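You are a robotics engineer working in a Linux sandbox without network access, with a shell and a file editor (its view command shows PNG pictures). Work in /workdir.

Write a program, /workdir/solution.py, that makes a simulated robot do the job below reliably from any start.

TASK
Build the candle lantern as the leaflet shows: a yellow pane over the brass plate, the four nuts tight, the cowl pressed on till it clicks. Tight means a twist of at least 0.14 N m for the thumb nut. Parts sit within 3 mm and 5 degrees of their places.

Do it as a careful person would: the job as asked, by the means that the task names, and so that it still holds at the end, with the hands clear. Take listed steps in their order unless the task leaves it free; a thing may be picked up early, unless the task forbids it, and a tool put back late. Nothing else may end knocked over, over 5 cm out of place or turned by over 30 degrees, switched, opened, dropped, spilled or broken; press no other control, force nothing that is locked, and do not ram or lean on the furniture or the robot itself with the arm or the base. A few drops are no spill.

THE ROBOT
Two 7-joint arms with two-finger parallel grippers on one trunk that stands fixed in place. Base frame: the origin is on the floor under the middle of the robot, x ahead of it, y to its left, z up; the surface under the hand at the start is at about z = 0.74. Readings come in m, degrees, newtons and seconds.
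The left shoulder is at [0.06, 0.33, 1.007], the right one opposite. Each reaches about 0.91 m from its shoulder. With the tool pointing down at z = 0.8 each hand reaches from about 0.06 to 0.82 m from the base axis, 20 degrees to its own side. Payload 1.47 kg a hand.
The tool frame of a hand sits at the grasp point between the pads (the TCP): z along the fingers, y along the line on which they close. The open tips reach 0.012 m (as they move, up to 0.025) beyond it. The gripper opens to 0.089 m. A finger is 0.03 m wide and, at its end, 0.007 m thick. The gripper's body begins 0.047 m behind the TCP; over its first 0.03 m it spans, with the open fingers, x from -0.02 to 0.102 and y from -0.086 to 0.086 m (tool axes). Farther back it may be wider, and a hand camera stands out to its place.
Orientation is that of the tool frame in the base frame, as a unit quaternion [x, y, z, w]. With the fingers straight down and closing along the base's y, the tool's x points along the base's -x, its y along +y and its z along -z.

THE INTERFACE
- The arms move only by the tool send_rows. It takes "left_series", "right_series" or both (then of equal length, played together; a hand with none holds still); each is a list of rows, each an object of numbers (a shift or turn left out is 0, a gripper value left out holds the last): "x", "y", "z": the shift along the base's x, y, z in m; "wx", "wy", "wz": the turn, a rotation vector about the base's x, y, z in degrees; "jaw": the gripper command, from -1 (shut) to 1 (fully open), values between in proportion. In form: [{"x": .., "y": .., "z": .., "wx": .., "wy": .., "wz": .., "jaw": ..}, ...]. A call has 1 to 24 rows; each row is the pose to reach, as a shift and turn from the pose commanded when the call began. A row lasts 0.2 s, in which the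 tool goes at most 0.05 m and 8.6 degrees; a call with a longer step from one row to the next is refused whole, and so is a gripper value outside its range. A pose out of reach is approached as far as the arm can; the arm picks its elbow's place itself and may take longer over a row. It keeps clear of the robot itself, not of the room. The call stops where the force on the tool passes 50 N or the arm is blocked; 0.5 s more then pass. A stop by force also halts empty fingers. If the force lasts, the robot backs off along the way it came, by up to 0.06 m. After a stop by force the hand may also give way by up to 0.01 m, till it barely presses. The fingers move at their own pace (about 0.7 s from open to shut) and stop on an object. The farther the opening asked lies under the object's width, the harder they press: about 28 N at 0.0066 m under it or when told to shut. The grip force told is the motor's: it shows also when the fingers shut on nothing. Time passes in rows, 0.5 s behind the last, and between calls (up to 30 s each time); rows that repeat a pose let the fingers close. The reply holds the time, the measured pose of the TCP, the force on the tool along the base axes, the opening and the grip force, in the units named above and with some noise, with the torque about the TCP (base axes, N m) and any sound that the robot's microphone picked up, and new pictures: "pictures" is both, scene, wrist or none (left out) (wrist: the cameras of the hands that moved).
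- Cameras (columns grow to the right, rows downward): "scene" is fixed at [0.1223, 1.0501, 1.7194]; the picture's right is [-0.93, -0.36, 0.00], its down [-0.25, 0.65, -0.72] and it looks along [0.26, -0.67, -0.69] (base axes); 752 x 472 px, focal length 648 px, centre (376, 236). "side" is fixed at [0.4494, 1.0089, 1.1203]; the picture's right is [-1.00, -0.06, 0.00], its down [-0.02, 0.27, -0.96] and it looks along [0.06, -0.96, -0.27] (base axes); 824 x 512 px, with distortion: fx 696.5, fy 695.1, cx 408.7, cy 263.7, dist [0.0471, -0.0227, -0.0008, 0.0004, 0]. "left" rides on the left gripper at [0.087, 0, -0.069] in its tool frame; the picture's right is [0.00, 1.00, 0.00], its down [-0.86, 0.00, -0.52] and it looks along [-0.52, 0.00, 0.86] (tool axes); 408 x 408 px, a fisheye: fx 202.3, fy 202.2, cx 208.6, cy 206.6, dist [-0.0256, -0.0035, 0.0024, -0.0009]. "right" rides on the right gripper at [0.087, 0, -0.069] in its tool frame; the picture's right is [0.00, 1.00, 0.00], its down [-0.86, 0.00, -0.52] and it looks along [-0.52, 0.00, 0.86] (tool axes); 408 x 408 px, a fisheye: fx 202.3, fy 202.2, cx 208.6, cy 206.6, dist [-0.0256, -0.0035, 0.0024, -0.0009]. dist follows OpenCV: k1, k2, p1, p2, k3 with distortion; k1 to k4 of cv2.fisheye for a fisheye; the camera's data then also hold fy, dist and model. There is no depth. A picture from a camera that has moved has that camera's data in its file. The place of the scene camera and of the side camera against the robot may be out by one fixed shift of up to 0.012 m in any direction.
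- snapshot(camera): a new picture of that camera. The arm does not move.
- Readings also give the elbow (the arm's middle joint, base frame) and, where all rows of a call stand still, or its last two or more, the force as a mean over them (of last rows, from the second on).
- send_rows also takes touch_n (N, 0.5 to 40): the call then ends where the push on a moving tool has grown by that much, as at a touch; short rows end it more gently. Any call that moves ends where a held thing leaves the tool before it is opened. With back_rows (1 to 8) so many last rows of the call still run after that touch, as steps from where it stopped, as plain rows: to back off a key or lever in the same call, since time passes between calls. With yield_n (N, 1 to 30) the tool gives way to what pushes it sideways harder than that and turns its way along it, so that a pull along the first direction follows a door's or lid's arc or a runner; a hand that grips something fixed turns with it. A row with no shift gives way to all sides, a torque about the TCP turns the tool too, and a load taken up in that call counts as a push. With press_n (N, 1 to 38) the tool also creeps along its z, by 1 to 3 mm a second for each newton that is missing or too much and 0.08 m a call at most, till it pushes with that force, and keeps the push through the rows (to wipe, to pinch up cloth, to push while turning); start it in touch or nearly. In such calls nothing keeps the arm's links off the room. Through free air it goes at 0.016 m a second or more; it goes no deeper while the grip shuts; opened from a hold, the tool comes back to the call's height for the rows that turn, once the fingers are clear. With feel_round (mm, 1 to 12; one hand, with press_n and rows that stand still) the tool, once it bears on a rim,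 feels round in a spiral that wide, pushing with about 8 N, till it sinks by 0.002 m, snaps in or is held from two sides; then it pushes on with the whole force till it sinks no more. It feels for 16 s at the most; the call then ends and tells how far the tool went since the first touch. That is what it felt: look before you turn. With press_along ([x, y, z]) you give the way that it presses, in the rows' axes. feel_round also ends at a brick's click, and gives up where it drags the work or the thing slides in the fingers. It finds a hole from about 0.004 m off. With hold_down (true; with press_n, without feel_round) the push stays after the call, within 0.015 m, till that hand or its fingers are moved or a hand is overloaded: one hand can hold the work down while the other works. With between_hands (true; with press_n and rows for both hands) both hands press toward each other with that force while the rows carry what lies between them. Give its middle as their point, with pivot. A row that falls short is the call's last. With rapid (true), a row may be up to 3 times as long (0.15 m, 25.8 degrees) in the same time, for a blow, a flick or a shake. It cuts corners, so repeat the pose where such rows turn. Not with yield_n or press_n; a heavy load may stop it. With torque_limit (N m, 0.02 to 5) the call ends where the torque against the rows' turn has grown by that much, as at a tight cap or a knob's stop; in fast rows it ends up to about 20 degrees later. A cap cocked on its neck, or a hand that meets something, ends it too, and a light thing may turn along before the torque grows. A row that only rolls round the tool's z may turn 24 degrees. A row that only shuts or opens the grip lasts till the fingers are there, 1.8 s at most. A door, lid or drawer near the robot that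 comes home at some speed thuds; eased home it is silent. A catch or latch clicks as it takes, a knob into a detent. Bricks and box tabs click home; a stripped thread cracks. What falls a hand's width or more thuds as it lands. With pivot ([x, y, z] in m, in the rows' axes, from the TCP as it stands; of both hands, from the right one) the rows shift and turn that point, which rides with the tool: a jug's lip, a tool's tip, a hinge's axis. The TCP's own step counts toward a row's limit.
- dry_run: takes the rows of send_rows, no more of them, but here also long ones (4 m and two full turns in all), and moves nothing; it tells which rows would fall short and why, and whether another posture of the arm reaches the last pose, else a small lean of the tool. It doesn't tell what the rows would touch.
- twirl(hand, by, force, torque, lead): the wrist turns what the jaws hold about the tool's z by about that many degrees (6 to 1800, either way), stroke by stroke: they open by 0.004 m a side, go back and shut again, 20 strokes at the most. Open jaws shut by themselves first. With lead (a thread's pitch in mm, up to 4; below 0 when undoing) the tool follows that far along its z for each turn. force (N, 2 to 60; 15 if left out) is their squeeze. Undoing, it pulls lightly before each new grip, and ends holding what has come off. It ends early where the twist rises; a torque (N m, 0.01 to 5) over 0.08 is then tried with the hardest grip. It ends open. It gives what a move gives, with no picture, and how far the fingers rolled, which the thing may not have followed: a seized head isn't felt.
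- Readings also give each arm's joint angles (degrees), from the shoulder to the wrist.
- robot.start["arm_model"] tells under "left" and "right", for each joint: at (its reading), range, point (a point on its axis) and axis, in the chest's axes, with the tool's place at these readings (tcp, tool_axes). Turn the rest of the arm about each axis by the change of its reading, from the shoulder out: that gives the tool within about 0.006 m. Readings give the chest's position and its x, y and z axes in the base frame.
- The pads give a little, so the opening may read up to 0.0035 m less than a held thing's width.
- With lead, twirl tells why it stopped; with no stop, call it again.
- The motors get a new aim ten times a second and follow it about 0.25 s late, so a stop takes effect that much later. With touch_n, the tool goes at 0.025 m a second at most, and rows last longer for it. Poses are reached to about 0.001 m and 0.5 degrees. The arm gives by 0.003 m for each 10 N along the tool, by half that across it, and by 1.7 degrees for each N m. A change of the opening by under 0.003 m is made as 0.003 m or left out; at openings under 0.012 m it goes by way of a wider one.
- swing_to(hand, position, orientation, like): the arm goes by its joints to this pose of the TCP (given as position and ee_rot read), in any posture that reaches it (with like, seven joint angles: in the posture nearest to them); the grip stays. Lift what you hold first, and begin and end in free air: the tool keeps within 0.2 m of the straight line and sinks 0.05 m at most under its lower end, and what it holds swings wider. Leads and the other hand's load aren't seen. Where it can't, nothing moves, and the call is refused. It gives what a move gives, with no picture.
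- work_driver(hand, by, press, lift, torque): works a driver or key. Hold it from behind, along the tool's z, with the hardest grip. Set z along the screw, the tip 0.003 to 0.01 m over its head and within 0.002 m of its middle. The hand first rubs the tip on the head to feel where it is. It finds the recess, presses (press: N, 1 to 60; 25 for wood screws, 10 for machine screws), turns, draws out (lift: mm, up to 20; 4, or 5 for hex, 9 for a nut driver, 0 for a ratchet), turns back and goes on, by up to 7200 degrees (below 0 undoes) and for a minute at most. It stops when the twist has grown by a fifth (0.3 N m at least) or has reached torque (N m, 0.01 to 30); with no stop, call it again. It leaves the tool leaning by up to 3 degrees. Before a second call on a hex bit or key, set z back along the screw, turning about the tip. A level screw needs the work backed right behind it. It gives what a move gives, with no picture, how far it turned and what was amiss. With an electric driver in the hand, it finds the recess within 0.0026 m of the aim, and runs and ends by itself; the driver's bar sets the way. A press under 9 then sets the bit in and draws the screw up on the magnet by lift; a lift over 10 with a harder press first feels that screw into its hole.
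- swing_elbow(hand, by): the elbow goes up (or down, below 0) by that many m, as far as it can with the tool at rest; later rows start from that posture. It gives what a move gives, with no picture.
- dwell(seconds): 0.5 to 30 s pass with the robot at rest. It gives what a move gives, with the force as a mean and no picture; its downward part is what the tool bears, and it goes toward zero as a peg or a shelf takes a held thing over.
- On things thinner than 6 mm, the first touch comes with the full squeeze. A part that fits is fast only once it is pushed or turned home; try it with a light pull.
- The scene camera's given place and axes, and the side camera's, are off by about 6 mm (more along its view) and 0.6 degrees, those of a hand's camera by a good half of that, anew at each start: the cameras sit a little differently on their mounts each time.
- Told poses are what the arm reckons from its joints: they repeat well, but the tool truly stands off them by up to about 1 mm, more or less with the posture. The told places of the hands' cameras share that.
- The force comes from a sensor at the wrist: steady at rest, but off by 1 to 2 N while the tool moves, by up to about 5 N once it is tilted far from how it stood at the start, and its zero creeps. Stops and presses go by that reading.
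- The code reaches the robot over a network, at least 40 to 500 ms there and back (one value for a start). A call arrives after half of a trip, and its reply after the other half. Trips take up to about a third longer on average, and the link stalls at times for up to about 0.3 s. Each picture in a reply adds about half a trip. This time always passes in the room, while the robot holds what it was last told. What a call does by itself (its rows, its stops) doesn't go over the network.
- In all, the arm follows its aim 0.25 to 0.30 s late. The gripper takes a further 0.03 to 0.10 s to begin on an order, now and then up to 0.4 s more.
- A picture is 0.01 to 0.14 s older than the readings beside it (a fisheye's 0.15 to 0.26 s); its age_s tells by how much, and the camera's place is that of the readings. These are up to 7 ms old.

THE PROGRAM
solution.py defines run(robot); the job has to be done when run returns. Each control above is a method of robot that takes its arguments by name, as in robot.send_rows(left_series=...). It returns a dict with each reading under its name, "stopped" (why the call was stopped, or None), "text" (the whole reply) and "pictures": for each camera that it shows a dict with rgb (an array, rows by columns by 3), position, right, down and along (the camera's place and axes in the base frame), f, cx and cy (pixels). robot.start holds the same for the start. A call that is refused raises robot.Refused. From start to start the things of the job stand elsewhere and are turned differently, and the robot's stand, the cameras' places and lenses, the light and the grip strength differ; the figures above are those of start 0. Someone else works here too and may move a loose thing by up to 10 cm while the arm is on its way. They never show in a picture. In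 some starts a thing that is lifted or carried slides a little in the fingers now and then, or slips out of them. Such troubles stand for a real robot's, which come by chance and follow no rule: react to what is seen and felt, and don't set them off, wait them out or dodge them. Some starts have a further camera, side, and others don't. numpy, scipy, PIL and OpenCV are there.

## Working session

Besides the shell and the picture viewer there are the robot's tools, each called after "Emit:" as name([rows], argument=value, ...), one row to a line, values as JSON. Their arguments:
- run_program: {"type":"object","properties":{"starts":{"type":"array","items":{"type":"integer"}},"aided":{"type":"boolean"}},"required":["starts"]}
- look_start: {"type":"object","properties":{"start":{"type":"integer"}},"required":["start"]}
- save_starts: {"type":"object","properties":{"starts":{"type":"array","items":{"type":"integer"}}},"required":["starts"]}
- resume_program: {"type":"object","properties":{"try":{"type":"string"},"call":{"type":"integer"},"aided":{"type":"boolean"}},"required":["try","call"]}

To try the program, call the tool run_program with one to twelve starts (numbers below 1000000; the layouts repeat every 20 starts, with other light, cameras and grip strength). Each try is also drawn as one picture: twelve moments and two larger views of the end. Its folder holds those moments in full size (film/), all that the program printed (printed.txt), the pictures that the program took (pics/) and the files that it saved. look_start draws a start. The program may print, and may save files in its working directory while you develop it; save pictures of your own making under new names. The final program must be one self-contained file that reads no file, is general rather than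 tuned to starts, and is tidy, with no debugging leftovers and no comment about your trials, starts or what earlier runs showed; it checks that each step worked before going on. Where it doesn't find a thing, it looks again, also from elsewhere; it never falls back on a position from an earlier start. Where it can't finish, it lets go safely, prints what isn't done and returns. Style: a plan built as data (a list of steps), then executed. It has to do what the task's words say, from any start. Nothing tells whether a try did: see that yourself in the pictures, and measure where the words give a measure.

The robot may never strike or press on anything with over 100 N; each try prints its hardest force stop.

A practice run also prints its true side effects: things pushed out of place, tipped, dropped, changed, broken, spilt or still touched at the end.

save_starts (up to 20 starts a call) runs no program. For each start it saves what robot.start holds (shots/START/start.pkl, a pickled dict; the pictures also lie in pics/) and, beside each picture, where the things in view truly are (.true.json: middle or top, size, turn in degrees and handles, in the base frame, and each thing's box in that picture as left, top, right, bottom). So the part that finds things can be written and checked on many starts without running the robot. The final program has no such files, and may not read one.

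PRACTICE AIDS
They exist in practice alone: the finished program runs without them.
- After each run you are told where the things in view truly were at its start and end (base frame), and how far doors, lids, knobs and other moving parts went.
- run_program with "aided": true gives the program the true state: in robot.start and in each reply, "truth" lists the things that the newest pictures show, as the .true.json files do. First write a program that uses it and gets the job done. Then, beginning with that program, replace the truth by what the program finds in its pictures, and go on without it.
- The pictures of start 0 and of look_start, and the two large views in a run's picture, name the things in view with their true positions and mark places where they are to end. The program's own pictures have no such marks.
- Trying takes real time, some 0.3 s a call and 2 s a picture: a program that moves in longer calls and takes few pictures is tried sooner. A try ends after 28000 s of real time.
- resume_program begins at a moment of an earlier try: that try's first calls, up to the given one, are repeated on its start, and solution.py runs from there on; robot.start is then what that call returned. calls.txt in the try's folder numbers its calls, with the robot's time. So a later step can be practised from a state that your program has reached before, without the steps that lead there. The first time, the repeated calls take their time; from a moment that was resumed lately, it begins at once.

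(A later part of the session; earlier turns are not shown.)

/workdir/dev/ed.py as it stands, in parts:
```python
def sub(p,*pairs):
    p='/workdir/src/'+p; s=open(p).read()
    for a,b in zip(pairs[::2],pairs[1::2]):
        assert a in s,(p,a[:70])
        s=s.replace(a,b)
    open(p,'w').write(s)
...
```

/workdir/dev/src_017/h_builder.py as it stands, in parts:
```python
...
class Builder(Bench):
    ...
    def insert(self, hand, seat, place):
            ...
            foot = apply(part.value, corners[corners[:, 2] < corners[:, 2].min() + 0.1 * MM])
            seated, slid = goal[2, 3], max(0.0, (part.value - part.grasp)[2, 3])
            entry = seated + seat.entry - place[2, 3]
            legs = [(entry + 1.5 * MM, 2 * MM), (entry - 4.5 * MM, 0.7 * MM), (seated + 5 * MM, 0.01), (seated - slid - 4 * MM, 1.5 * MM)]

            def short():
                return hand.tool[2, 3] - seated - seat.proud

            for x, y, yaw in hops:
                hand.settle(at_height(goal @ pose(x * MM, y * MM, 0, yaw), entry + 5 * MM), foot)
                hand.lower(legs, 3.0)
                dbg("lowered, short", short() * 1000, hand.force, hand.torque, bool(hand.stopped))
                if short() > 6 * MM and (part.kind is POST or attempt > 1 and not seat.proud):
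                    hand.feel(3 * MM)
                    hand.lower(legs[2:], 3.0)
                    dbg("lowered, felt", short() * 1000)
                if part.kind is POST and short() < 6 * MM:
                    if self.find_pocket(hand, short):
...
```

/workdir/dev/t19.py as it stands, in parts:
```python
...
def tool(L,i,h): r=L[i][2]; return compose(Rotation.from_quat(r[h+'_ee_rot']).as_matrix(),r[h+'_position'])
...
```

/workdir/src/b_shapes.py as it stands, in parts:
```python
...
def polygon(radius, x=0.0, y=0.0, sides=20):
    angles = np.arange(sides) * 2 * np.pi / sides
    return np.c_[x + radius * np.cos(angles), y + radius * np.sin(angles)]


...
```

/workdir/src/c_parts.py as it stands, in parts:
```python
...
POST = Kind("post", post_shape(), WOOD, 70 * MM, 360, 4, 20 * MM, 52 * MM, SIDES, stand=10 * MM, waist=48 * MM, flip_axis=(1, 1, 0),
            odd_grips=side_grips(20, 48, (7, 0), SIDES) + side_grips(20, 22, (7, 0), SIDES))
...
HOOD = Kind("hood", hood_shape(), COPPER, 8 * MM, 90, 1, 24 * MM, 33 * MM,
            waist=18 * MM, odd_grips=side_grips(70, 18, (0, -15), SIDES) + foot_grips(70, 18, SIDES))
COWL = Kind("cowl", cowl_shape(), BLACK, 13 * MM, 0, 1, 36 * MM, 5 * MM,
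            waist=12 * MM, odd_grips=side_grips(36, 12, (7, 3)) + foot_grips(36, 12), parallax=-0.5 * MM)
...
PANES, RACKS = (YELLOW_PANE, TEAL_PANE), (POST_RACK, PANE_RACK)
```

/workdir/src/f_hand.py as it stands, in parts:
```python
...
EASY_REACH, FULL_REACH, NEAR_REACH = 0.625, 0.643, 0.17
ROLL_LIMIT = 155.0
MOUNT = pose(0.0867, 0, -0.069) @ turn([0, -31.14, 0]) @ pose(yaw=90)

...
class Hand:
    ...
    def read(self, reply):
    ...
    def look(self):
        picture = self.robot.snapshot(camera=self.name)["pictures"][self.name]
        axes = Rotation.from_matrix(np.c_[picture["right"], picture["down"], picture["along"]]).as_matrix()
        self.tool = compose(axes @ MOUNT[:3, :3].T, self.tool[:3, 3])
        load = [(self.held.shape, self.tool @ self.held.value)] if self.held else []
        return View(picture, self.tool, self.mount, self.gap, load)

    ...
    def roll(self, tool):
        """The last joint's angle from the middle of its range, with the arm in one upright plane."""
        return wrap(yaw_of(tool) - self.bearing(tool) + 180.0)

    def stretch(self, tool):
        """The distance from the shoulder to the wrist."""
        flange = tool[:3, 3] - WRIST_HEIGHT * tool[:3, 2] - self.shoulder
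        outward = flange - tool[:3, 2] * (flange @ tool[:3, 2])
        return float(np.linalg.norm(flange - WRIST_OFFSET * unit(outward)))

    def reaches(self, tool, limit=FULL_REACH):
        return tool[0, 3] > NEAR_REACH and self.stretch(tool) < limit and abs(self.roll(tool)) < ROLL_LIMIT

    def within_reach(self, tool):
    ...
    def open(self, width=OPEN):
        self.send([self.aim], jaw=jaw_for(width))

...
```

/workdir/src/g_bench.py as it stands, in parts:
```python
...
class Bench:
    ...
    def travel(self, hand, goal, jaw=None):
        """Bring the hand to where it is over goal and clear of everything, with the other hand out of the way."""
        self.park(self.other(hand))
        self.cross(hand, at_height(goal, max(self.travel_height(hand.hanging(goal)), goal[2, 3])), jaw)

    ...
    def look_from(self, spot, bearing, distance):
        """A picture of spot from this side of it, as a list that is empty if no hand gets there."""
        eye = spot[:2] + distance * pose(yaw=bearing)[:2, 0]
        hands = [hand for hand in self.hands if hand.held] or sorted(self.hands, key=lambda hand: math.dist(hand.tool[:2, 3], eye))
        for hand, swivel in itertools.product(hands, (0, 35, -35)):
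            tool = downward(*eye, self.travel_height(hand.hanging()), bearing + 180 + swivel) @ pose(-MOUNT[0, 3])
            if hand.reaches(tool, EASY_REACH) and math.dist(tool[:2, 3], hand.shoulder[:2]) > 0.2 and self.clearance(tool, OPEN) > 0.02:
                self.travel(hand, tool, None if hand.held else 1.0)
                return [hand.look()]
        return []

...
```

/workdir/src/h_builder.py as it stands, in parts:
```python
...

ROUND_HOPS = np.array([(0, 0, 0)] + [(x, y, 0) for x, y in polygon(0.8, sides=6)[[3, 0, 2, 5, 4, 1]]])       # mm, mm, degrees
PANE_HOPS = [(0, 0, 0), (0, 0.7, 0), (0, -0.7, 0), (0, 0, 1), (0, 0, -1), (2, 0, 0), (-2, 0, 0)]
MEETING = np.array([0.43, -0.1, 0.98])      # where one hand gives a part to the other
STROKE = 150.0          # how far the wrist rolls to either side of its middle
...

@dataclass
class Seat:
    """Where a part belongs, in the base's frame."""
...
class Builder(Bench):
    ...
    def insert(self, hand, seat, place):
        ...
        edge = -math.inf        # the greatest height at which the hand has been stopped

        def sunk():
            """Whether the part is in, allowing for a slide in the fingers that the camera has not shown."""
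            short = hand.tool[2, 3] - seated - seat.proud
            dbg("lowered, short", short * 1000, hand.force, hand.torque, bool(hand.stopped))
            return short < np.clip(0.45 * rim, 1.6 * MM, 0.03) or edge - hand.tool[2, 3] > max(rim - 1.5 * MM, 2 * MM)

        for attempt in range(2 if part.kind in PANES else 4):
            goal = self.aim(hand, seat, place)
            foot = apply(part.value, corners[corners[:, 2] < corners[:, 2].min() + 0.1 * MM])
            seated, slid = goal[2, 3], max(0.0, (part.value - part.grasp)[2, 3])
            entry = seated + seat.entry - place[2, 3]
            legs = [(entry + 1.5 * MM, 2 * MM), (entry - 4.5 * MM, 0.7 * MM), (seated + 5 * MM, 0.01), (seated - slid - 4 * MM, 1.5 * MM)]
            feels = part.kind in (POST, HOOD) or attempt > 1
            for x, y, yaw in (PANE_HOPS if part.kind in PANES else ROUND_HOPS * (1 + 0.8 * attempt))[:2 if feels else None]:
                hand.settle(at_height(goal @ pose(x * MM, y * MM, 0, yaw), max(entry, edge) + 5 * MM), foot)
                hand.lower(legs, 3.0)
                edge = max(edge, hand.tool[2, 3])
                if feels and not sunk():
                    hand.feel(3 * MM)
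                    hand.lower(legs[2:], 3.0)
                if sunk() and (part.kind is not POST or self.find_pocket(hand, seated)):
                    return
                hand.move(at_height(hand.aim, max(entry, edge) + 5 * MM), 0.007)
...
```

View /workdir/dev/a.png

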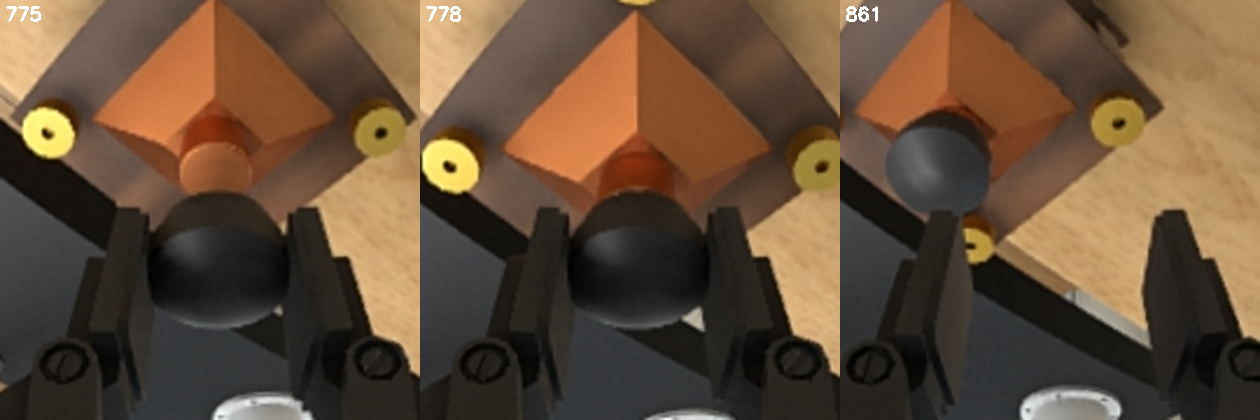

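```bash
cd /workdir; cat > /tmp/e4.py <<'EOF'
exec(open('/workdir/dev/ed.py').read())
sub('f_hand.py','''        return tool[0, 3] > NEAR_REACH and self.stretch(tool) < limit and abs(self.roll(tool)) < ROLL_LIMIT
''','''        free = tool[0, 3] > NEAR_REACH and math.dist(tool[:2, 3], self.shoulder[:2] * [1, -1]) > OTHER_ARM
        return free and self.stretch(tool) < limit and abs(self.roll(tool)) < ROLL_LIMIT
''','''ROLL_LIMIT = 155.0
''','''OTHER_ARM = 0.27        # how near a hand can come to the other arm's shoulder, seen from above
ROLL_LIMIT = 155.0
''')
sub('g_bench.py','''                self.travel(hand, tool, None if hand.held else 1.0)
                return [hand.look()]
''','''                with contextlib.suppress(OutOfReach):
                    self.travel(hand, tool, None if hand.held else 1.0)
                    return [hand.look()]
''')
sub('h_builder.py','''        for attempt in range(2 if part.kind in PANES else 4):
''','''        for hops, feels in tactics(part.kind):
''','''            feels = part.kind in (POST, HOOD) or attempt > 1
            for x, y, yaw in (PANE_HOPS if part.kind in PANES else ROUND_HOPS * (1 + 0.8 * attempt))[:2 if feels else None]:
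''','''            for x, y, yaw in hops:
''','''ROUND_HOPS = np.array([(0, 0, 0)] + [(x, y, 0) for x, y in polygon(0.8, sides=6)[[3, 0, 2, 5, 4, 1]]])       # mm, mm, degrees
PANE_HOPS = [(0, 0, 0), (0, 0.7, 0), (0, -0.7, 0), (0, 0, 1), (0, 0, -1), (2, 0, 0), (-2, 0, 0)]
''','','''@dataclass
class Seat:''','''def tactics(kind):
    """For each attempt at fitting a part: where to set it down (mm, mm, degrees from the aim), and whether to feel round."""
    if kind in PANES:
        return [([(0, 0, 0), (0, 0.7, 0), (0, -0.7, 0), (0, 0, 1), (0, 0, -1), (2, 0, 0), (-2, 0, 0)], False)] * 2
    near, wide = ([(0, 0, 0)] + [(x, y, 0) for x, y in polygon(radius, sides=6)[[3, 0, 2, 5, 4, 1]]] for radius in (0.8, 1.4))
    feeling = (near[:2], True)
    if kind in (POST, HOOD):
        return [feeling] * 4
    return [feeling] * (kind is COWL) + [(near, False), (wide, False), feeling, feeling]


@dataclass
class Seat:''')
EOF
python /tmp/e4.py; python dev/mk.py -
```

```text
(no output)
```

Emit:
run_program(starts=[114,116,117,118,119,120,121,122,123,124,125,134])

```text
start 114: the program ran to its end; ended at 1559 s after 767 calls; force stops 0; side effects: none; picture: runs/026_start114/film.png
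truly, at the start (base frame, m): lantern base middle [0.564, -0.039, 0.802], turned -92.0 degrees; candle dish middle [0.396, 0.042, 0.748], turned -162.0 degrees; stub candle middle [0.314, -0.379, 0.762], turned -117.0 degrees; grooved post middle [0.239, 0.343, 0.795], turned -79.0 degrees; yellow pane middle [0.473, 0.228, 0.791], turned -128.0 degrees; grooved post middle [0.249, 0.294, 0.795], turned 101.0 degrees; teal pane middle [0.501, 0.206, 0.791], turned -128.0 degrees; grooved post middle [0.258, 0.245, 0.795], turned 11.0 degrees; yellow pane middle [0.556, 0.163, 0.791], turned -128.0 degrees; grooved post middle [0.268, 0.196, 0.795], turned -79.0 degrees; teal pane middle [0.528, 0.185, 0.791], turned -128.0 degrees; top frame middle [0.36, -0.12, 0.745], turned -91.0 degrees; copper hood middle [0.472, -0.303, 0.765], turned 19.0 degrees; thumb nut middle [0.238, -0.416, 0.747], turned -95.0 degrees; thumb nut middle [0.235, -0.053, 0.747], turned -9.0 degrees; thumb nut middle [0.396, 0.137, 0.747], turned 27.0 degrees
truly, at the end (base frame, m): lantern base middle [0.551, -0.018, 0.802], turned -95.0 degrees; candle dish middle [0.55, -0.018, 0.761], turned 164.0 degrees; stub candle middle [0.55, -0.018, 0.779], turned -122.0 degrees; grooved post middle [0.601, 0.024, 0.798], turned 175.0 degrees; yellow pane middle [0.504, -0.014, 0.799], turned 85.0 degrees; grooved post middle [0.593, -0.067, 0.798], turned 85.0 degrees; teal pane middle [0.555, 0.029, 0.799], turned 175.0 degrees; grooved post middle [0.501, -0.06, 0.798], turned -5.0 degrees; yellow pane middle [0.597, -0.022, 0.799], turned 85.0 degrees; grooved post middle [0.509, 0.032, 0.798], turned -95.0 degrees; teal pane middle [0.547, -0.064, 0.799], turned 176.0 degrees;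 top frame middle [0.551, -0.017, 0.848], turned -95.0 degrees; copper hood middle [0.551, -0.018, 0.871], turned 85.0 degrees; thumb nut middle [0.501, -0.059, 0.86], turned -74.0 degrees; thumb nut middle [0.593, -0.068, 0.86], turned -76.0 degrees; thumb nut middle [0.601, 0.024, 0.86], turned -39.0 degrees
SLID 4 hops 26 calls 767 real 1113 cpu 89

start 116: the program ran to its end; ended at 1604 s after 771 calls; force stops 0; side effects: none; picture: runs/026_start116/film.png
truly, at the start (base frame, m): lantern base middle [0.414, 0.007, 0.802], turned -106.0 degrees; candle dish middle [0.561, 0.133, 0.748], turned 154.0 degrees; stub candle middle [0.474, -0.315, 0.762], turned 107.0 degrees; grooved post middle [0.329, 0.361, 0.795], turned -76.0 degrees; yellow pane middle [0.448, 0.246, 0.791], turned -72.0 degrees; grooved post middle [0.341, 0.313, 0.795], turned 104.0 degrees; teal pane middle [0.482, 0.256, 0.791], turned -72.0 degrees; grooved post middle [0.353, 0.264, 0.795], turned 14.0 degrees; yellow pane middle [0.548, 0.278, 0.791], turned -72.0 degrees; grooved post middle [0.365, 0.216, 0.795], turned -76.0 degrees; teal pane middle [0.515, 0.267, 0.791], turned -72.0 degrees; top frame middle [0.613, -0.17, 0.745], turned 54.0 degrees; copper hood middle [0.376, -0.413, 0.765], turned -93.0 degrees; thumb nut middle [0.55, -0.291, 0.747], turned -24.0 degrees; thumb nut middle [0.607, -0.309, 0.747], turned -23.0 degrees; thumb nut middle [0.4, -0.189, 0.747], turned 97.0 degrees
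truly, at the end (base frame, m): lantern base middle [0.416, 0.009, 0.802], turned -112.0 degrees; candle dish middle [0.414, 0.008, 0.761], turned -168.0 degrees; stub candle middle [0.415, 0.008, 0.779], turned 176.0 degrees; grooved post middle [0.476, 0.034, 0.798], turned 158.0 degrees; yellow pane middle [0.458, -0.009, 0.799], turned -112.0 degrees; grooved post middle [0.441, -0.051, 0.798], turned 68.0 degrees; teal pane middle [0.399, -0.033, 0.799], turned -22.0 degrees; grooved post middle [0.356, -0.016, 0.798], turned -22.0 degrees; yellow pane middle [0.373, 0.026, 0.799], turned -112.0 degrees; grooved post middle [0.39, 0.069, 0.798], turned -111.0 degrees; teal pane middle [0.433, 0.052, 0.799], turned -22.0 degrees; top frame middle [0.416, 0.009, 0.848], turned 69.0 degrees; copper hood middle [0.416, 0.01, 0.871], turned -21.0 degrees; thumb nut middle [0.356, -0.017, 0.86], turned -48.0 degrees; thumb nut middle [0.441, -0.051, 0.86], turned -17.0 degrees; thumb nut middle [0.39, 0.069, 0.86], turned 76.0 degrees
trouble: the yellow pane is not where it was
SLID 0 hops 25 calls 771 real 1094 cpu 101

start 117: the program ran to its end; ended at 1765 s after 861 calls; force stops 0; side effects: none; picture: runs/026_start117/film.png
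truly, at the start (base frame, m): lantern base middle [0.362, 0.24, 0.802], turned -71.0 degrees; candle dish middle [0.344, 0.106, 0.748], turned 38.0 degrees; stub candle middle [0.403, -0.024, 0.762], turned 94.0 degrees; grooved post middle [0.376, 0.536, 0.795], turned -84.0 degrees; yellow pane middle [0.473, 0.44, 0.791], turned -120.0 degrees; grooved post middle [0.381, 0.486, 0.795], turned 96.0 degrees; teal pane middle [0.503, 0.423, 0.791], turned -120.0 degrees; grooved post middle [0.387, 0.437, 0.795], turned 6.0 degrees; yellow pane middle [0.564, 0.388, 0.791], turned -120.0 degrees; grooved post middle [0.392, 0.387, 0.795], turned -84.0 degrees; teal pane middle [0.533, 0.405, 0.791], turned -120.0 degrees; top frame middle [0.562, 0.008, 0.745], turned 171.0 degrees; copper hood middle [0.568, 0.238, 0.765], turned -83.0 degrees; thumb nut middle [0.348, -0.165, 0.747], turned -96.0 degrees; thumb nut middle [0.381, -0.084, 0.747], turned 161.0 degrees; thumb nut middle [0.454, 0.065, 0.747], turned -70.0 degrees
truly, at the end (base frame, m): lantern base middle [0.364, 0.238, 0.802], turned -75.0 degrees; candle dish middle [0.364, 0.238, 0.761], turned 113.0 degrees; stub candle middle [0.364, 0.238, 0.779], turned 17.0 degrees; grooved post middle [0.421, 0.206, 0.798], turned 105.0 degrees; yellow pane middle [0.409, 0.25, 0.799], turned 105.0 degrees; grooved post middle [0.308, 0.271, 0.798], turned -75.0 degrees; teal pane middle [0.352, 0.284, 0.799], turned -165.0 degrees; grooved post middle [0.332, 0.182, 0.798], turned 18.0 degrees; yellow pane middle [0.32, 0.227, 0.799], turned 104.0 degrees; grooved post middle [0.397, 0.295, 0.798], turned -165.0 degrees; teal pane middle [0.376, 0.194, 0.799], turned -165.0 degrees; top frame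 middle [0.365, 0.239, 0.848], turned 105.0 degrees; copper hood middle [0.365, 0.239, 0.871], turned -75.0 degrees; thumb nut middle [0.421, 0.206, 0.86], turned -82.0 degrees; thumb nut middle [0.308, 0.271, 0.86], turned 178.0 degrees; thumb nut middle [0.397, 0.295, 0.86], turned -70.0 degrees
trouble: the candle is not where it was
trouble: the nut slipped out of the fingers
trouble: the hood slipped out of the fingers
SLID 1 hops 27 calls 861 real 1228 cpu 137

start 118: the program ran to its end; ended at 1544 s after 780 calls; force stops 0; side effects: none; picture: runs/026_start118/film.png
truly, at the start (base frame, m): lantern base middle [0.4, 0.136, 0.802], turned -17.0 degrees; candle dish middle [0.412, -0.06, 0.748], turned 176.0 degrees; stub candle middle [0.677, 0.178, 0.762], turned -150.0 degrees; grooved post middle [0.336, 0.406, 0.795], turned -75.0 degrees; yellow pane middle [0.439, 0.369, 0.791], turned -93.0 degrees; grooved post middle [0.35, 0.358, 0.795], turned 105.0 degrees; teal pane middle [0.474, 0.367, 0.791], turned -93.0 degrees; grooved post middle [0.363, 0.31, 0.795], turned 15.0 degrees; yellow pane middle [0.543, 0.363, 0.791], turned -93.0 degrees; grooved post middle [0.376, 0.261, 0.795], turned -75.0 degrees; teal pane middle [0.509, 0.365, 0.791], turned -93.0 degrees; top frame middle [0.561, -0.064, 0.745], turned -13.0 degrees; copper hood middle [0.755, -0.239, 0.765], turned 101.0 degrees; thumb nut middle [0.412, -0.171, 0.747], turned -78.0 degrees; thumb nut middle [0.601, 0.192, 0.747], turned 163.0 degrees; thumb nut middle [0.514, 0.093, 0.747], turned -34.0 degrees
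truly, at the end (base frame, m): lantern base middle [0.402, 0.136, 0.802], turned -22.0 degrees; candle dish middle [0.401, 0.135, 0.761], turned -175.0 degrees; stub candle middle [0.401, 0.135, 0.779], turned -107.0 degrees; grooved post middle [0.376, 0.196, 0.798], turned -111.0 degrees; yellow pane middle [0.384, 0.093, 0.799], turned 158.0 degrees; grooved post middle [0.462, 0.162, 0.798], turned 158.0 degrees; teal pane middle [0.445, 0.118, 0.799], turned 68.0 degrees; grooved post middle [0.427, 0.076, 0.798], turned 68.0 degrees; yellow pane middle [0.418, 0.178, 0.799], turned 158.0 degrees; grooved post middle [0.342, 0.11, 0.798], turned -22.0 degrees; teal pane middle [0.359, 0.153, 0.799], turned 68.0 degrees; top frame middle [0.402, 0.136, 0.848], turned -22.0 degrees; copper hood middle [0.402, 0.137, 0.871], turned 158.0 degrees; thumb nut middle [0.461, 0.162, 0.86], turned -72.0 degrees; thumb nut middle [0.376, 0.196, 0.86], turned 66.0 degrees; thumb nut middle [0.427, 0.077, 0.86], turned -91.0 degrees
trouble: the hood is not where it was
SLID 0 hops 24 calls 780 real 1054 cpu 94

start 119: the program ran to its end; ended at 2483 s after 1198 calls; force stops 0; side effects: none; picture: runs/026_start119/film.png
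truly, at the start (base frame, m): lantern base middle [0.35, 0.043, 0.802], turned 2.0 degrees; candle dish middle [0.347, 0.195, 0.748], turned -11.0 degrees; stub candle middle [0.476, -0.179, 0.762], turned 57.0 degrees; grooved post middle [0.323, 0.47, 0.795], turned -75.0 degrees; yellow pane middle [0.466, 0.316, 0.791], turned -125.0 degrees; grooved post middle [0.336, 0.422, 0.795], turned 105.0 degrees; teal pane middle [0.495, 0.296, 0.791], turned -125.0 degrees; grooved post middle [0.348, 0.373, 0.795], turned 15.0 degrees; yellow pane middle [0.552, 0.255, 0.791], turned -125.0 degrees; grooved post middle [0.361, 0.325, 0.795], turned -75.0 degrees; teal pane middle [0.523, 0.276, 0.791], turned -125.0 degrees; top frame middle [0.572, 0.01, 0.745], turned -74.0 degrees; copper hood middle [0.445, -0.353, 0.765], turned -166.0 degrees; thumb nut middle [0.323, -0.225, 0.747], turned -39.0 degrees; thumb nut middle [0.355, -0.169, 0.747], turned -61.0 degrees; thumb nut middle [0.398, -0.089, 0.747], turned -41.0 degrees
truly, at the end (base frame, m): lantern base middle [0.356, 0.044, 0.802], turned -2.0 degrees; candle dish middle [0.355, 0.044, 0.761], turned -43.0 degrees; stub candle middle [0.355, 0.044, 0.779], turned 115.0 degrees; grooved post middle [0.403, 0.09, 0.798], turned 178.0 degrees; yellow pane middle [0.354, -0.002, 0.799], turned 179.0 degrees; grooved post middle [0.4, -0.003, 0.798], turned 88.0 degrees; teal pane middle [0.402, 0.044, 0.799], turned 88.0 degrees; grooved post middle [0.309, -0.001, 0.798], turned -2.0 degrees; yellow pane middle [0.357, 0.091, 0.799], turned 179.0 degrees; grooved post middle [0.31, 0.092, 0.798], turned -91.0 degrees; teal pane middle [0.309, 0.045, 0.799], turned 89.0 degrees; top frame middle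 [0.356, 0.045, 0.848], turned -1.0 degrees; copper hood middle [0.356, 0.044, 0.871], turned -91.0 degrees; thumb nut middle [0.311, 0.092, 0.86], turned -43.0 degrees; thumb nut middle [0.308, 0.0, 0.86], turned -62.0 degrees; thumb nut middle [0.4, -0.003, 0.86], turned 4.0 degrees
trouble: the nut slipped out of the fingers
trouble: the nut is not where it was
trouble: the right hand does not get to [ 0.31 -0.07  0.79]
trouble: the nut slipped out of the fingers
trouble: the nut slipped out of the fingers
SLID 2 hops 35 calls 1198 real 1521 cpu 251

start 120: the program ran to its end; ended at 1854 s after 854 calls; force stops 0; side effects: none; picture: runs/026_start120/film.png
truly, at the start (base frame, m): lantern base middle [0.506, 0.211, 0.802], turned -80.0 degrees; candle dish middle [0.318, 0.106, 0.748], turned 151.0 degrees; stub candle middle [0.363, 0.032, 0.762], turned 137.0 degrees; grooved post middle [0.336, 0.442, 0.795], turned -72.0 degrees; yellow pane middle [0.452, 0.389, 0.791], turned -94.0 degrees; grooved post middle [0.352, 0.395, 0.795], turned 108.0 degrees; teal pane middle [0.487, 0.387, 0.791], turned -94.0 degrees; grooved post middle [0.367, 0.347, 0.795], turned 18.0 degrees; yellow pane middle [0.557, 0.382, 0.791], turned -94.0 degrees; grooved post middle [0.383, 0.3, 0.795], turned -72.0 degrees; teal pane middle [0.522, 0.384, 0.791], turned -94.0 degrees; top frame middle [0.596, -0.027, 0.745], turned -164.0 degrees; copper hood middle [0.346, -0.211, 0.765], turned 93.0 degrees; thumb nut middle [0.564, -0.146, 0.747], turned 83.0 degrees; thumb nut middle [0.56, -0.218, 0.747], turned -64.0 degrees; thumb nut middle [0.451, 0.039, 0.747], turned -175.0 degrees
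truly, at the end (base frame, m): lantern base middle [0.513, 0.207, 0.802], turned -86.0 degrees; candle dish middle [0.513, 0.206, 0.761], turned -176.0 degrees; stub candle middle [0.513, 0.206, 0.779], turned 174.0 degrees; grooved post middle [0.557, 0.256, 0.798], turned -176.0 degrees; yellow pane middle [0.467, 0.204, 0.799], turned 94.0 degrees; grooved post middle [0.563, 0.165, 0.798], turned 94.0 degrees; teal pane middle [0.517, 0.161, 0.799], turned -176.0 degrees; grooved post middle [0.47, 0.158, 0.798], turned 5.0 degrees; yellow pane middle [0.56, 0.211, 0.799], turned 94.0 degrees; grooved post middle [0.464, 0.25, 0.798], turned -86.0 degrees; teal pane middle [0.51, 0.253, 0.799], turned -176.0 degrees; top frame middle [0.514, 0.207, 0.848], turned -175.0 degrees; copper hood middle [0.515, 0.207, 0.871], turned 95.0 degrees; thumb nut middle [0.563, 0.165, 0.86], turned 25.0 degrees; thumb nut middle [0.471, 0.158, 0.86], turned 147.0 degrees; thumb nut middle [0.464, 0.25, 0.86], turned -149.0 degrees
trouble: the nut slipped out of the fingers
trouble: the nut slipped out of the fingers
SLID 1 hops 28 calls 854 real 1220 cpu 118

start 121: the program ran to its end; ended at 2083 s after 969 calls; force stops 0; side effects: none; picture: runs/026_start121/film.png
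truly, at the start (base frame, m): lantern base middle [0.718, 0.059, 0.802], turned -64.0 degrees; candle dish middle [0.495, 0.025, 0.748], turned 112.0 degrees; stub candle middle [0.672, -0.319, 0.762], turned -106.0 degrees; grooved post middle [0.472, 0.363, 0.795], turned -79.0 degrees; yellow pane middle [0.604, 0.236, 0.791], turned -103.0 degrees; grooved post middle [0.482, 0.314, 0.795], turned 101.0 degrees; teal pane middle [0.638, 0.227, 0.791], turned -103.0 degrees; grooved post middle [0.492, 0.265, 0.795], turned 11.0 degrees; yellow pane middle [0.706, 0.211, 0.791], turned -103.0 degrees; grooved post middle [0.502, 0.216, 0.795], turned -79.0 degrees; teal pane middle [0.672, 0.219, 0.791], turned -103.0 degrees; top frame middle [0.665, -0.138, 0.745], turned -67.0 degrees; copper hood middle [0.487, -0.335, 0.765], turned -110.0 degrees; thumb nut middle [0.474, -0.204, 0.747], turned -60.0 degrees; thumb nut middle [0.534, -0.122, 0.747], turned 23.0 degrees; thumb nut middle [0.428, 0.153, 0.747], turned -54.0 degrees
truly, at the end (base frame, m): lantern base middle [0.592, 0.091, 0.802], turned -72.0 degrees; candle dish middle [0.591, 0.091, 0.761], turned 11.0 degrees; stub candle middle [0.591, 0.091, 0.779], turned -88.0 degrees; grooved post middle [0.533, 0.121, 0.798], turned -72.0 degrees; yellow pane middle [0.636, 0.105, 0.799], turned 108.0 degrees; grooved post middle [0.65, 0.061, 0.798], turned 108.0 degrees; teal pane middle [0.577, 0.135, 0.799], turned -162.0 degrees; grooved post middle [0.562, 0.033, 0.798], turned 19.0 degrees; yellow pane middle [0.547, 0.077, 0.799], turned 108.0 degrees; grooved post middle [0.622, 0.149, 0.798], turned -162.0 degrees; teal pane middle [0.607, 0.047, 0.799], turned -162.0 degrees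; top frame middle [0.592, 0.091, 0.848], turned 18.0 degrees; copper hood middle [0.593, 0.091, 0.871], turned -72.0 degrees; thumb nut middle [0.534, 0.121, 0.86], turned -63.0 degrees; thumb nut middle [0.65, 0.062, 0.86], turned 11.0 degrees; thumb nut middle [0.562, 0.033, 0.86], turned -35.0 degrees
trouble: the hood is not where it was
SLID 0 hops 40 calls 969 real 1452 cpu 139

start 122: the program ran to its end; ended at 1786 s after 808 calls; force stops 0; side effects: none; picture: runs/026_start122/film.png
truly, at the start (base frame, m): lantern base middle [0.457, 0.171, 0.802], turned 81.0 degrees; candle dish middle [0.316, 0.041, 0.748], turned -37.0 degrees; stub candle middle [0.433, -0.208, 0.762], turned 33.0 degrees; grooved post middle [0.288, 0.472, 0.795], turned -80.0 degrees; yellow pane middle [0.47, 0.319, 0.791], turned -53.0 degrees; grooved post middle [0.297, 0.422, 0.795], turned 100.0 degrees; teal pane middle [0.498, 0.34, 0.791], turned -53.0 degrees; grooved post middle [0.306, 0.373, 0.795], turned 10.0 degrees; yellow pane middle [0.554, 0.382, 0.791], turned -53.0 degrees; grooved post middle [0.315, 0.324, 0.795], turned -80.0 degrees; teal pane middle [0.526, 0.361, 0.791], turned -53.0 degrees; top frame middle [0.474, -0.03, 0.745], turned 10.0 degrees; copper hood middle [0.33, -0.319, 0.765], turned -51.0 degrees; thumb nut middle [0.28, -0.02, 0.747], turned -104.0 degrees; thumb nut middle [0.338, -0.142, 0.747], turned -121.0 degrees; thumb nut middle [0.64, -0.146, 0.747], turned 141.0 degrees
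truly, at the end (base frame, m): lantern base middle [0.459, 0.173, 0.802], turned 79.0 degrees; candle dish middle [0.459, 0.173, 0.761], turned -47.0 degrees; stub candle middle [0.459, 0.173, 0.779], turned 143.0 degrees; grooved post middle [0.496, 0.118, 0.798], turned 79.0 degrees; yellow pane middle [0.415, 0.181, 0.799], turned -101.0 degrees; grooved post middle [0.514, 0.209, 0.798], turned 169.0 degrees; teal pane middle [0.468, 0.218, 0.799], turned -11.0 degrees; grooved post middle [0.423, 0.227, 0.798], turned -100.0 degrees; yellow pane middle [0.505, 0.163, 0.799], turned -101.0 degrees; grooved post middle [0.406, 0.136, 0.798], turned -11.0 degrees; teal pane middle [0.452, 0.128, 0.799], turned -11.0 degrees; top frame middle [0.46, 0.172, 0.848], turned 79.0 degrees; copper hood middle [0.461, 0.172, 0.871], turned -11.0 degrees; thumb nut middle [0.496, 0.119, 0.86], turned -140.0 degrees; thumb nut middle [0.513, 0.209, 0.86], turned -143.0 degrees; thumb nut middle [0.406, 0.136, 0.86], turned 159.0 degrees
trouble: the nut is not where it was
SLID 0 hops 29 calls 808 real 1220 cpu 105

start 123: the program ran to its end; ended at 1492 s after 795 calls; force stops 0; side effects: none; picture: runs/026_start123/film.png
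truly, at the start (base frame, m): lantern base middle [0.595, 0.031, 0.802], turned 121.0 degrees; candle dish middle [0.368, -0.044, 0.748], turned 125.0 degrees; stub candle middle [0.431, -0.122, 0.762], turned -28.0 degrees; grooved post middle [0.366, 0.27, 0.795], turned -76.0 degrees; yellow pane middle [0.482, 0.219, 0.791], turned -101.0 degrees; grooved post middle [0.379, 0.221, 0.795], turned 104.0 degrees; teal pane middle [0.516, 0.212, 0.791], turned -101.0 degrees; grooved post middle [0.391, 0.173, 0.795], turned 14.0 degrees; yellow pane middle [0.585, 0.198, 0.791], turned -101.0 degrees; grooved post middle [0.403, 0.124, 0.795], turned -76.0 degrees; teal pane middle [0.55, 0.205, 0.791], turned -101.0 degrees; top frame middle [0.55, -0.235, 0.745], turned -78.0 degrees; copper hood middle [0.345, -0.371, 0.765], turned -43.0 degrees; thumb nut middle [0.327, 0.023, 0.747], turned 42.0 degrees; thumb nut middle [0.366, -0.242, 0.747], turned -111.0 degrees; thumb nut middle [0.597, -0.108, 0.747], turned 150.0 degrees
truly, at the end (base frame, m): lantern base middle [0.598, 0.029, 0.802], turned 119.0 degrees; candle dish middle [0.598, 0.029, 0.761], turned 124.0 degrees; stub candle middle [0.598, 0.029, 0.779], turned -28.0 degrees; grooved post middle [0.661, 0.011, 0.798], turned 119.0 degrees; yellow pane middle [0.559, 0.006, 0.799], turned -60.0 degrees; grooved post middle [0.581, -0.034, 0.798], turned 29.0 degrees; teal pane middle [0.576, 0.068, 0.799], turned 29.0 degrees; grooved post middle [0.536, 0.046, 0.798], turned -61.0 degrees; yellow pane middle [0.639, 0.051, 0.799], turned -61.0 degrees; grooved post middle [0.616, 0.091, 0.798], turned -151.0 degrees; teal pane middle [0.621, -0.012, 0.799], turned 29.0 degrees; top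 frame middle [0.598, 0.028, 0.848], turned -61.0 degrees; copper hood middle [0.598, 0.028, 0.871], turned 29.0 degrees; thumb nut middle [0.661, 0.011, 0.86], turned 41.0 degrees; thumb nut middle [0.581, -0.034, 0.86], turned -139.0 degrees; thumb nut middle [0.616, 0.091, 0.86], turned 176.0 degrees
SLID 0 hops 29 calls 795 real 1114 cpu 88

start 124: the program ran to its end; ended at 1788 s after 931 calls; force stops 0; side effects: none; picture: runs/026_start124/film.png
truly, at the start (base frame, m): lantern base middle [0.688, 0.046, 0.802], turned 143.0 degrees; candle dish middle [0.362, 0.12, 0.748], turned -169.0 degrees; stub candle middle [0.453, 0.102, 0.762], turned -23.0 degrees; grooved post middle [0.429, 0.365, 0.795], turned -90.0 degrees; yellow pane middle [0.502, 0.258, 0.791], turned -107.0 degrees; grooved post middle [0.429, 0.315, 0.795], turned 90.0 degrees; teal pane middle [0.536, 0.248, 0.791], turned -107.0 degrees; grooved post middle [0.429, 0.265, 0.795], turned 0.0 degrees; yellow pane middle [0.603, 0.227, 0.791], turned -107.0 degrees; grooved post middle [0.429, 0.215, 0.795], turned -90.0 degrees; teal pane middle [0.569, 0.237, 0.791], turned -107.0 degrees; top frame middle [0.571, -0.132, 0.745], turned -100.0 degrees; copper hood middle [0.507, -0.395, 0.765], turned -89.0 degrees; thumb nut middle [0.388, -0.012, 0.747], turned -54.0 degrees; thumb nut middle [0.758, -0.272, 0.747], turned 152.0 degrees; thumb nut middle [0.486, -0.022, 0.747], turned 97.0 degrees
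truly, at the end (base frame, m): lantern base middle [0.616, 0.085, 0.802], turned 139.0 degrees; candle dish middle [0.615, 0.084, 0.761], turned 151.0 degrees; stub candle middle [0.615, 0.084, 0.779], turned -3.0 degrees; grooved post middle [0.681, 0.09, 0.798], turned 140.0 degrees; yellow pane middle [0.645, 0.12, 0.799], turned 139.0 degrees; grooved post middle [0.62, 0.02, 0.798], turned 50.0 degrees; teal pane middle [0.581, 0.114, 0.799], turned -131.0 degrees; grooved post middle [0.611, 0.149, 0.798], turned -129.0 degrees; yellow pane middle [0.585, 0.05, 0.799], turned 139.0 degrees; grooved post middle [0.551, 0.08, 0.798], turned -41.0 degrees; teal pane middle [0.651, 0.054, 0.799], turned -131.0 degrees; top frame middle [0.615, 0.084, 0.848], turned -41.0 degrees; copper hood middle [0.616, 0.084, 0.871], turned 49.0 degrees; thumb nut middle [0.681, 0.09, 0.86], turned -66.0 degrees; thumb nut middle [0.621, 0.02, 0.86], turned 145.0 degrees; thumb nut middle [0.551, 0.079, 0.86], turned 146.0 degrees
SLID 3 hops 34 calls 931 real 1225 cpu 111

start 125: the program ran to its end; ended at 1502 s after 733 calls; force stops 0; side effects: none; picture: runs/026_start125/film.png
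truly, at the start (base frame, m): lantern base middle [0.477, 0.109, 0.802], turned 80.0 degrees; candle dish middle [0.303, -0.055, 0.748], turned -92.0 degrees; stub candle middle [0.598, -0.167, 0.762], turned 113.0 degrees; grooved post middle [0.356, 0.265, 0.795], turned -93.0 degrees; yellow pane middle [0.486, 0.277, 0.791], turned -76.0 degrees; grooved post middle [0.354, 0.215, 0.795], turned 87.0 degrees; teal pane middle [0.52, 0.285, 0.791], turned -76.0 degrees; grooved post middle [0.352, 0.165, 0.795], turned -3.0 degrees; yellow pane middle [0.588, 0.302, 0.791], turned -76.0 degrees; grooved post middle [0.349, 0.115, 0.795], turned -93.0 degrees; teal pane middle [0.554, 0.294, 0.791], turned -76.0 degrees; top frame middle [0.472, -0.08, 0.745], turned 57.0 degrees; copper hood middle [0.308, -0.176, 0.765], turned 79.0 degrees; thumb nut middle [0.573, -0.261, 0.747], turned -136.0 degrees; thumb nut middle [0.294, -0.305, 0.747], turned 45.0 degrees; thumb nut middle [0.309, 0.017, 0.747], turned -173.0 degrees
truly, at the end (base frame, m): lantern base middle [0.485, 0.11, 0.802], turned 76.0 degrees; candle dish middle [0.485, 0.111, 0.761], turned -44.0 degrees; stub candle middle [0.485, 0.111, 0.779], turned 130.0 degrees; grooved post middle [0.541, 0.144, 0.798], turned 166.0 degrees; yellow pane middle [0.44, 0.121, 0.799], turned -104.0 degrees; grooved post middle [0.429, 0.076, 0.798], turned -13.0 degrees; teal pane middle [0.496, 0.155, 0.799], turned -14.0 degrees; grooved post middle [0.519, 0.055, 0.798], turned 76.0 degrees; yellow pane middle [0.529, 0.099, 0.799], turned -104.0 degrees; grooved post middle [0.451, 0.166, 0.798], turned -104.0 degrees; teal pane middle [0.474, 0.065, 0.799], turned -14.0 degrees; top frame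 middle [0.485, 0.11, 0.848], turned 76.0 degrees; copper hood middle [0.484, 0.111, 0.871], turned 76.0 degrees; thumb nut middle [0.429, 0.076, 0.86], turned 179.0 degrees; thumb nut middle [0.451, 0.166, 0.86], turned 62.0 degrees; thumb nut middle [0.519, 0.055, 0.86], turned 115.0 degrees
SLID 0 hops 26 calls 733 real 1051 cpu 85

start 134: the program ran to its end; ended at 162 s after 58 calls; force stops 0; side effects: none; picture: runs/026_start134/film.png
truly, at the start (base frame, m): lantern base middle [0.564, -0.039, 0.802], turned -92.0 degrees; candle dish middle [0.396, 0.042, 0.748], turned -162.0 degrees; stub candle middle [0.314, -0.379, 0.762], turned -117.0 degrees; grooved post middle [0.239, 0.343, 0.795], turned -79.0 degrees; yellow pane middle [0.473, 0.228, 0.791], turned -128.0 degrees; grooved post middle [0.249, 0.294, 0.795], turned 101.0 degrees; teal pane middle [0.501, 0.206, 0.791], turned -128.0 degrees; grooved post middle [0.258, 0.245, 0.795], turned 11.0 degrees; yellow pane middle [0.556, 0.163, 0.791], turned -128.0 degrees; grooved post middle [0.268, 0.196, 0.795], turned -79.0 degrees; teal pane middle [0.528, 0.185, 0.791], turned -128.0 degrees; top frame middle [0.36, -0.12, 0.745], turned -91.0 degrees; copper hood middle [0.472, -0.303, 0.765], turned 19.0 degrees; thumb nut middle [0.238, -0.416, 0.747], turned -95.0 degrees; thumb nut middle [0.235, -0.053, 0.747], turned -9.0 degrees; thumb nut middle [0.396, 0.137, 0.747], turned 27.0 degrees
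truly, at the end (base frame, m): lantern base middle [0.55, -0.014, 0.802], turned -92.0 degrees; candle dish middle [0.396, 0.042, 0.748], turned -162.0 degrees; stub candle middle [0.314, -0.379, 0.762], turned -117.0 degrees; grooved post middle [0.239, 0.343, 0.795], turned -79.0 degrees; yellow pane middle [0.473, 0.228, 0.791], turned -128.0 degrees; grooved post middle [0.249, 0.294, 0.795], turned 101.0 degrees; teal pane middle [0.501, 0.206, 0.791], turned -128.0 degrees; grooved post middle [0.258, 0.245, 0.795], turned 11.0 degrees; yellow pane middle [0.556, 0.163, 0.791], turned -128.0 degrees; grooved post middle [0.268, 0.196, 0.795], turned -79.0 degrees; teal pane middle [0.528, 0.185, 0.791], turned -128.0 degrees; top frame middle [0.36, -0.12, 0.745], turned -91.0 degrees; copper hood middle [0.472, -0.303, 0.765], turned 19.0 degrees; thumb nut middle [0.238, -0.416, 0.747], turned -95.0 degrees; thumb nut middle [0.235, -0.053, 0.747], turned -9.0 degrees; thumb nut middle [0.396, 0.137, 0.747], turned 27.0 degrees
trouble: the dish is not where it was
un
    builder.carry_out(step)
    ~~~~~~~~~~~~~~~~~^^^^^^
  File "solution.py", line 2125, in carry_out
    self.recover(trouble)
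    ~~~~~~~~~~~~^^^^^^^^^
  File "solution.py", line 2109, in recover
    self.seek(trouble.spot)
    ~~~~~~~~~^^^^^^^^^^^^^^
  File "solution.py", line 1504, in seek
    part = hunt(views, kind, self.standing(), area, self.table)
  File "solution.py", line 1012, in hunt
    poses = rough_poses(clues, kind, area)
  File "solution.py", line 978, in rough_poses
    odds = np.maximum(sum(clue.at(cells) for clue in clues).ravel(), 0.0) ** 6 + 1e-12
                      ^^^^^^^^^^^^^^^^^^^^^^^^^^^^^^^^^^^^^^^^^^^
AttributeError: 'int' object has no attribute 'ravel'

SLID 0 hops 0 calls 58 real 287 cpu 134
```

```bash
cd /workdir && ls && wc -l src/* && tail -40 runs/026_start134/dbg.txt && cat runs/026_start134/printed.txt | tail -30
```

```text
dev
pics
runs
shots
solution.py
src
src_018
start0
   106 src/a_geometry.py
   137 src/b_shapes.py
   227 src/c_parts.py
   251 src/d_vision.py
   208 src/e_finder.py
   103 src/e_hunt.py
   211 src/f_hand.py
   269 src/g_bench.py
   620 src/h_builder.py
    55 src/i_plan.py
  2187 total
0: KEEP 0
27: recognise base 0.77
27: recognise frame 0.89
27: recognise hood 0.80
27: recognise candle 0.85
27: recognise post 0.61 0.55 0.55 0.54 0.14x 0.33x 0.06x 0.01x 0.12x 0.04x
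27: recognise teal pane 0.45 0.44 0.33x 0.01x 0.01x 0.17x 0.02x 0.00x
27: recognise yellow pane 0.62 0.45 0.16x 0.15x 0.10x 0.10x 0.04x 0.03x 0.02x
27: recognise dish 0.49 0.45x 0.00x 0.33x 0.00x 0.21x 0.16x 0.10x
27: recognise cowl 0.68
27: recognise nut 0.73 0.63 0.39 0.38 0.00x
27: mounts [ 0.59 -0.66 -5.01 -0.1  -0.26 -0.27] [ 0.59  2.32  0.39  0.01  0.3  -0.07]
27: grooves [ 0.22 -0.13  0.24  0.59]
27: grooves [ 0.26  0.54  0.18 -0.09]
27: grooves [ 0.41 -0.13 -0.25  0.28]
27: grooves [ 0.37 -0.3   0.36  1.03]
27: KEEP 1
27: RELAY base right 0.6886 0 [ 0.55 -0.02]
29: sight [base [565.01 -40.54 740.63] yaw -2.57 n [ 0.06 -0.08] sup 0.80/664] 0.97 [0.94 0.   0.71]
32: sight [base [564.95 -40.46 741.17] yaw -2.60 n [ 0.04 -0.1 ] sup 0.84/1402] 0.98 [-0.08  0.06  0.54]
35: shut 0.0045 [-0.5  0.5 -0.2]
35: LIFT base 84.2 [0.52 0.01 0.85]
40: put down, short 1.38
46: unwound right [  32.   14.    4.  102.   -1.   64. -143.] [ 0.5  -0.01  0.95] None
56: grooves [ 0.59  0.22 -0.13  0.24]
56: grooves [ 0.54  0.18 -0.09  0.26]
56: grooves [ 0.41 -0.13 -0.25  0.28]
56: grooves [ 1.03  0.37 -0.3   0.36]
56: plate [-1.68 -0.79  3.81 -2.69]
56: KEEP 2
56: NOTE retrieve [dish [ 898.65 -344.48  739.99] yaw -0.50 n [-0. -0.] sup 0.18/17] 23.72 right  135 45
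58: sight [dish [ 901.12 -345.97  740.01] yaw -0.50 n [ 0. -0.] sup 0.02/84] 0.91 [ 2.47 -1.49  0.02]
58: TROUBLE Lost the dish is not where it was
trouble: the dish is not where it was
un
    builder.carry_out(step)
    ~~~~~~~~~~~~~~~~~^^^^^^
  File "solution.py", line 2125, in carry_out
    self.recover(trouble)
    ~~~~~~~~~~~~^^^^^^^^^
  File "solution.py", line 2109, in recover
    self.seek(trouble.spot)
    ~~~~~~~~~^^^^^^^^^^^^^^
  File "solution.py", line 1504, in seek
    part = hunt(views, kind, self.standing(), area, self.table)
  File "solution.py", line 1012, in hunt
    poses = rough_poses(clues, kind, area)
  File "solution.py", line 978, in rough_poses
    odds = np.maximum(sum(clue.at(cells) for clue in clues).ravel(), 0.0) ** 6 + 1e-12
                      ^^^^^^^^^^^^^^^^^^^^^^^^^^^^^^^^^^^^^^^^^^^
AttributeError: 'int' object has no attribute 'ravel'

SLID 0 hops 0 calls 58 real 287 cpu 134
```

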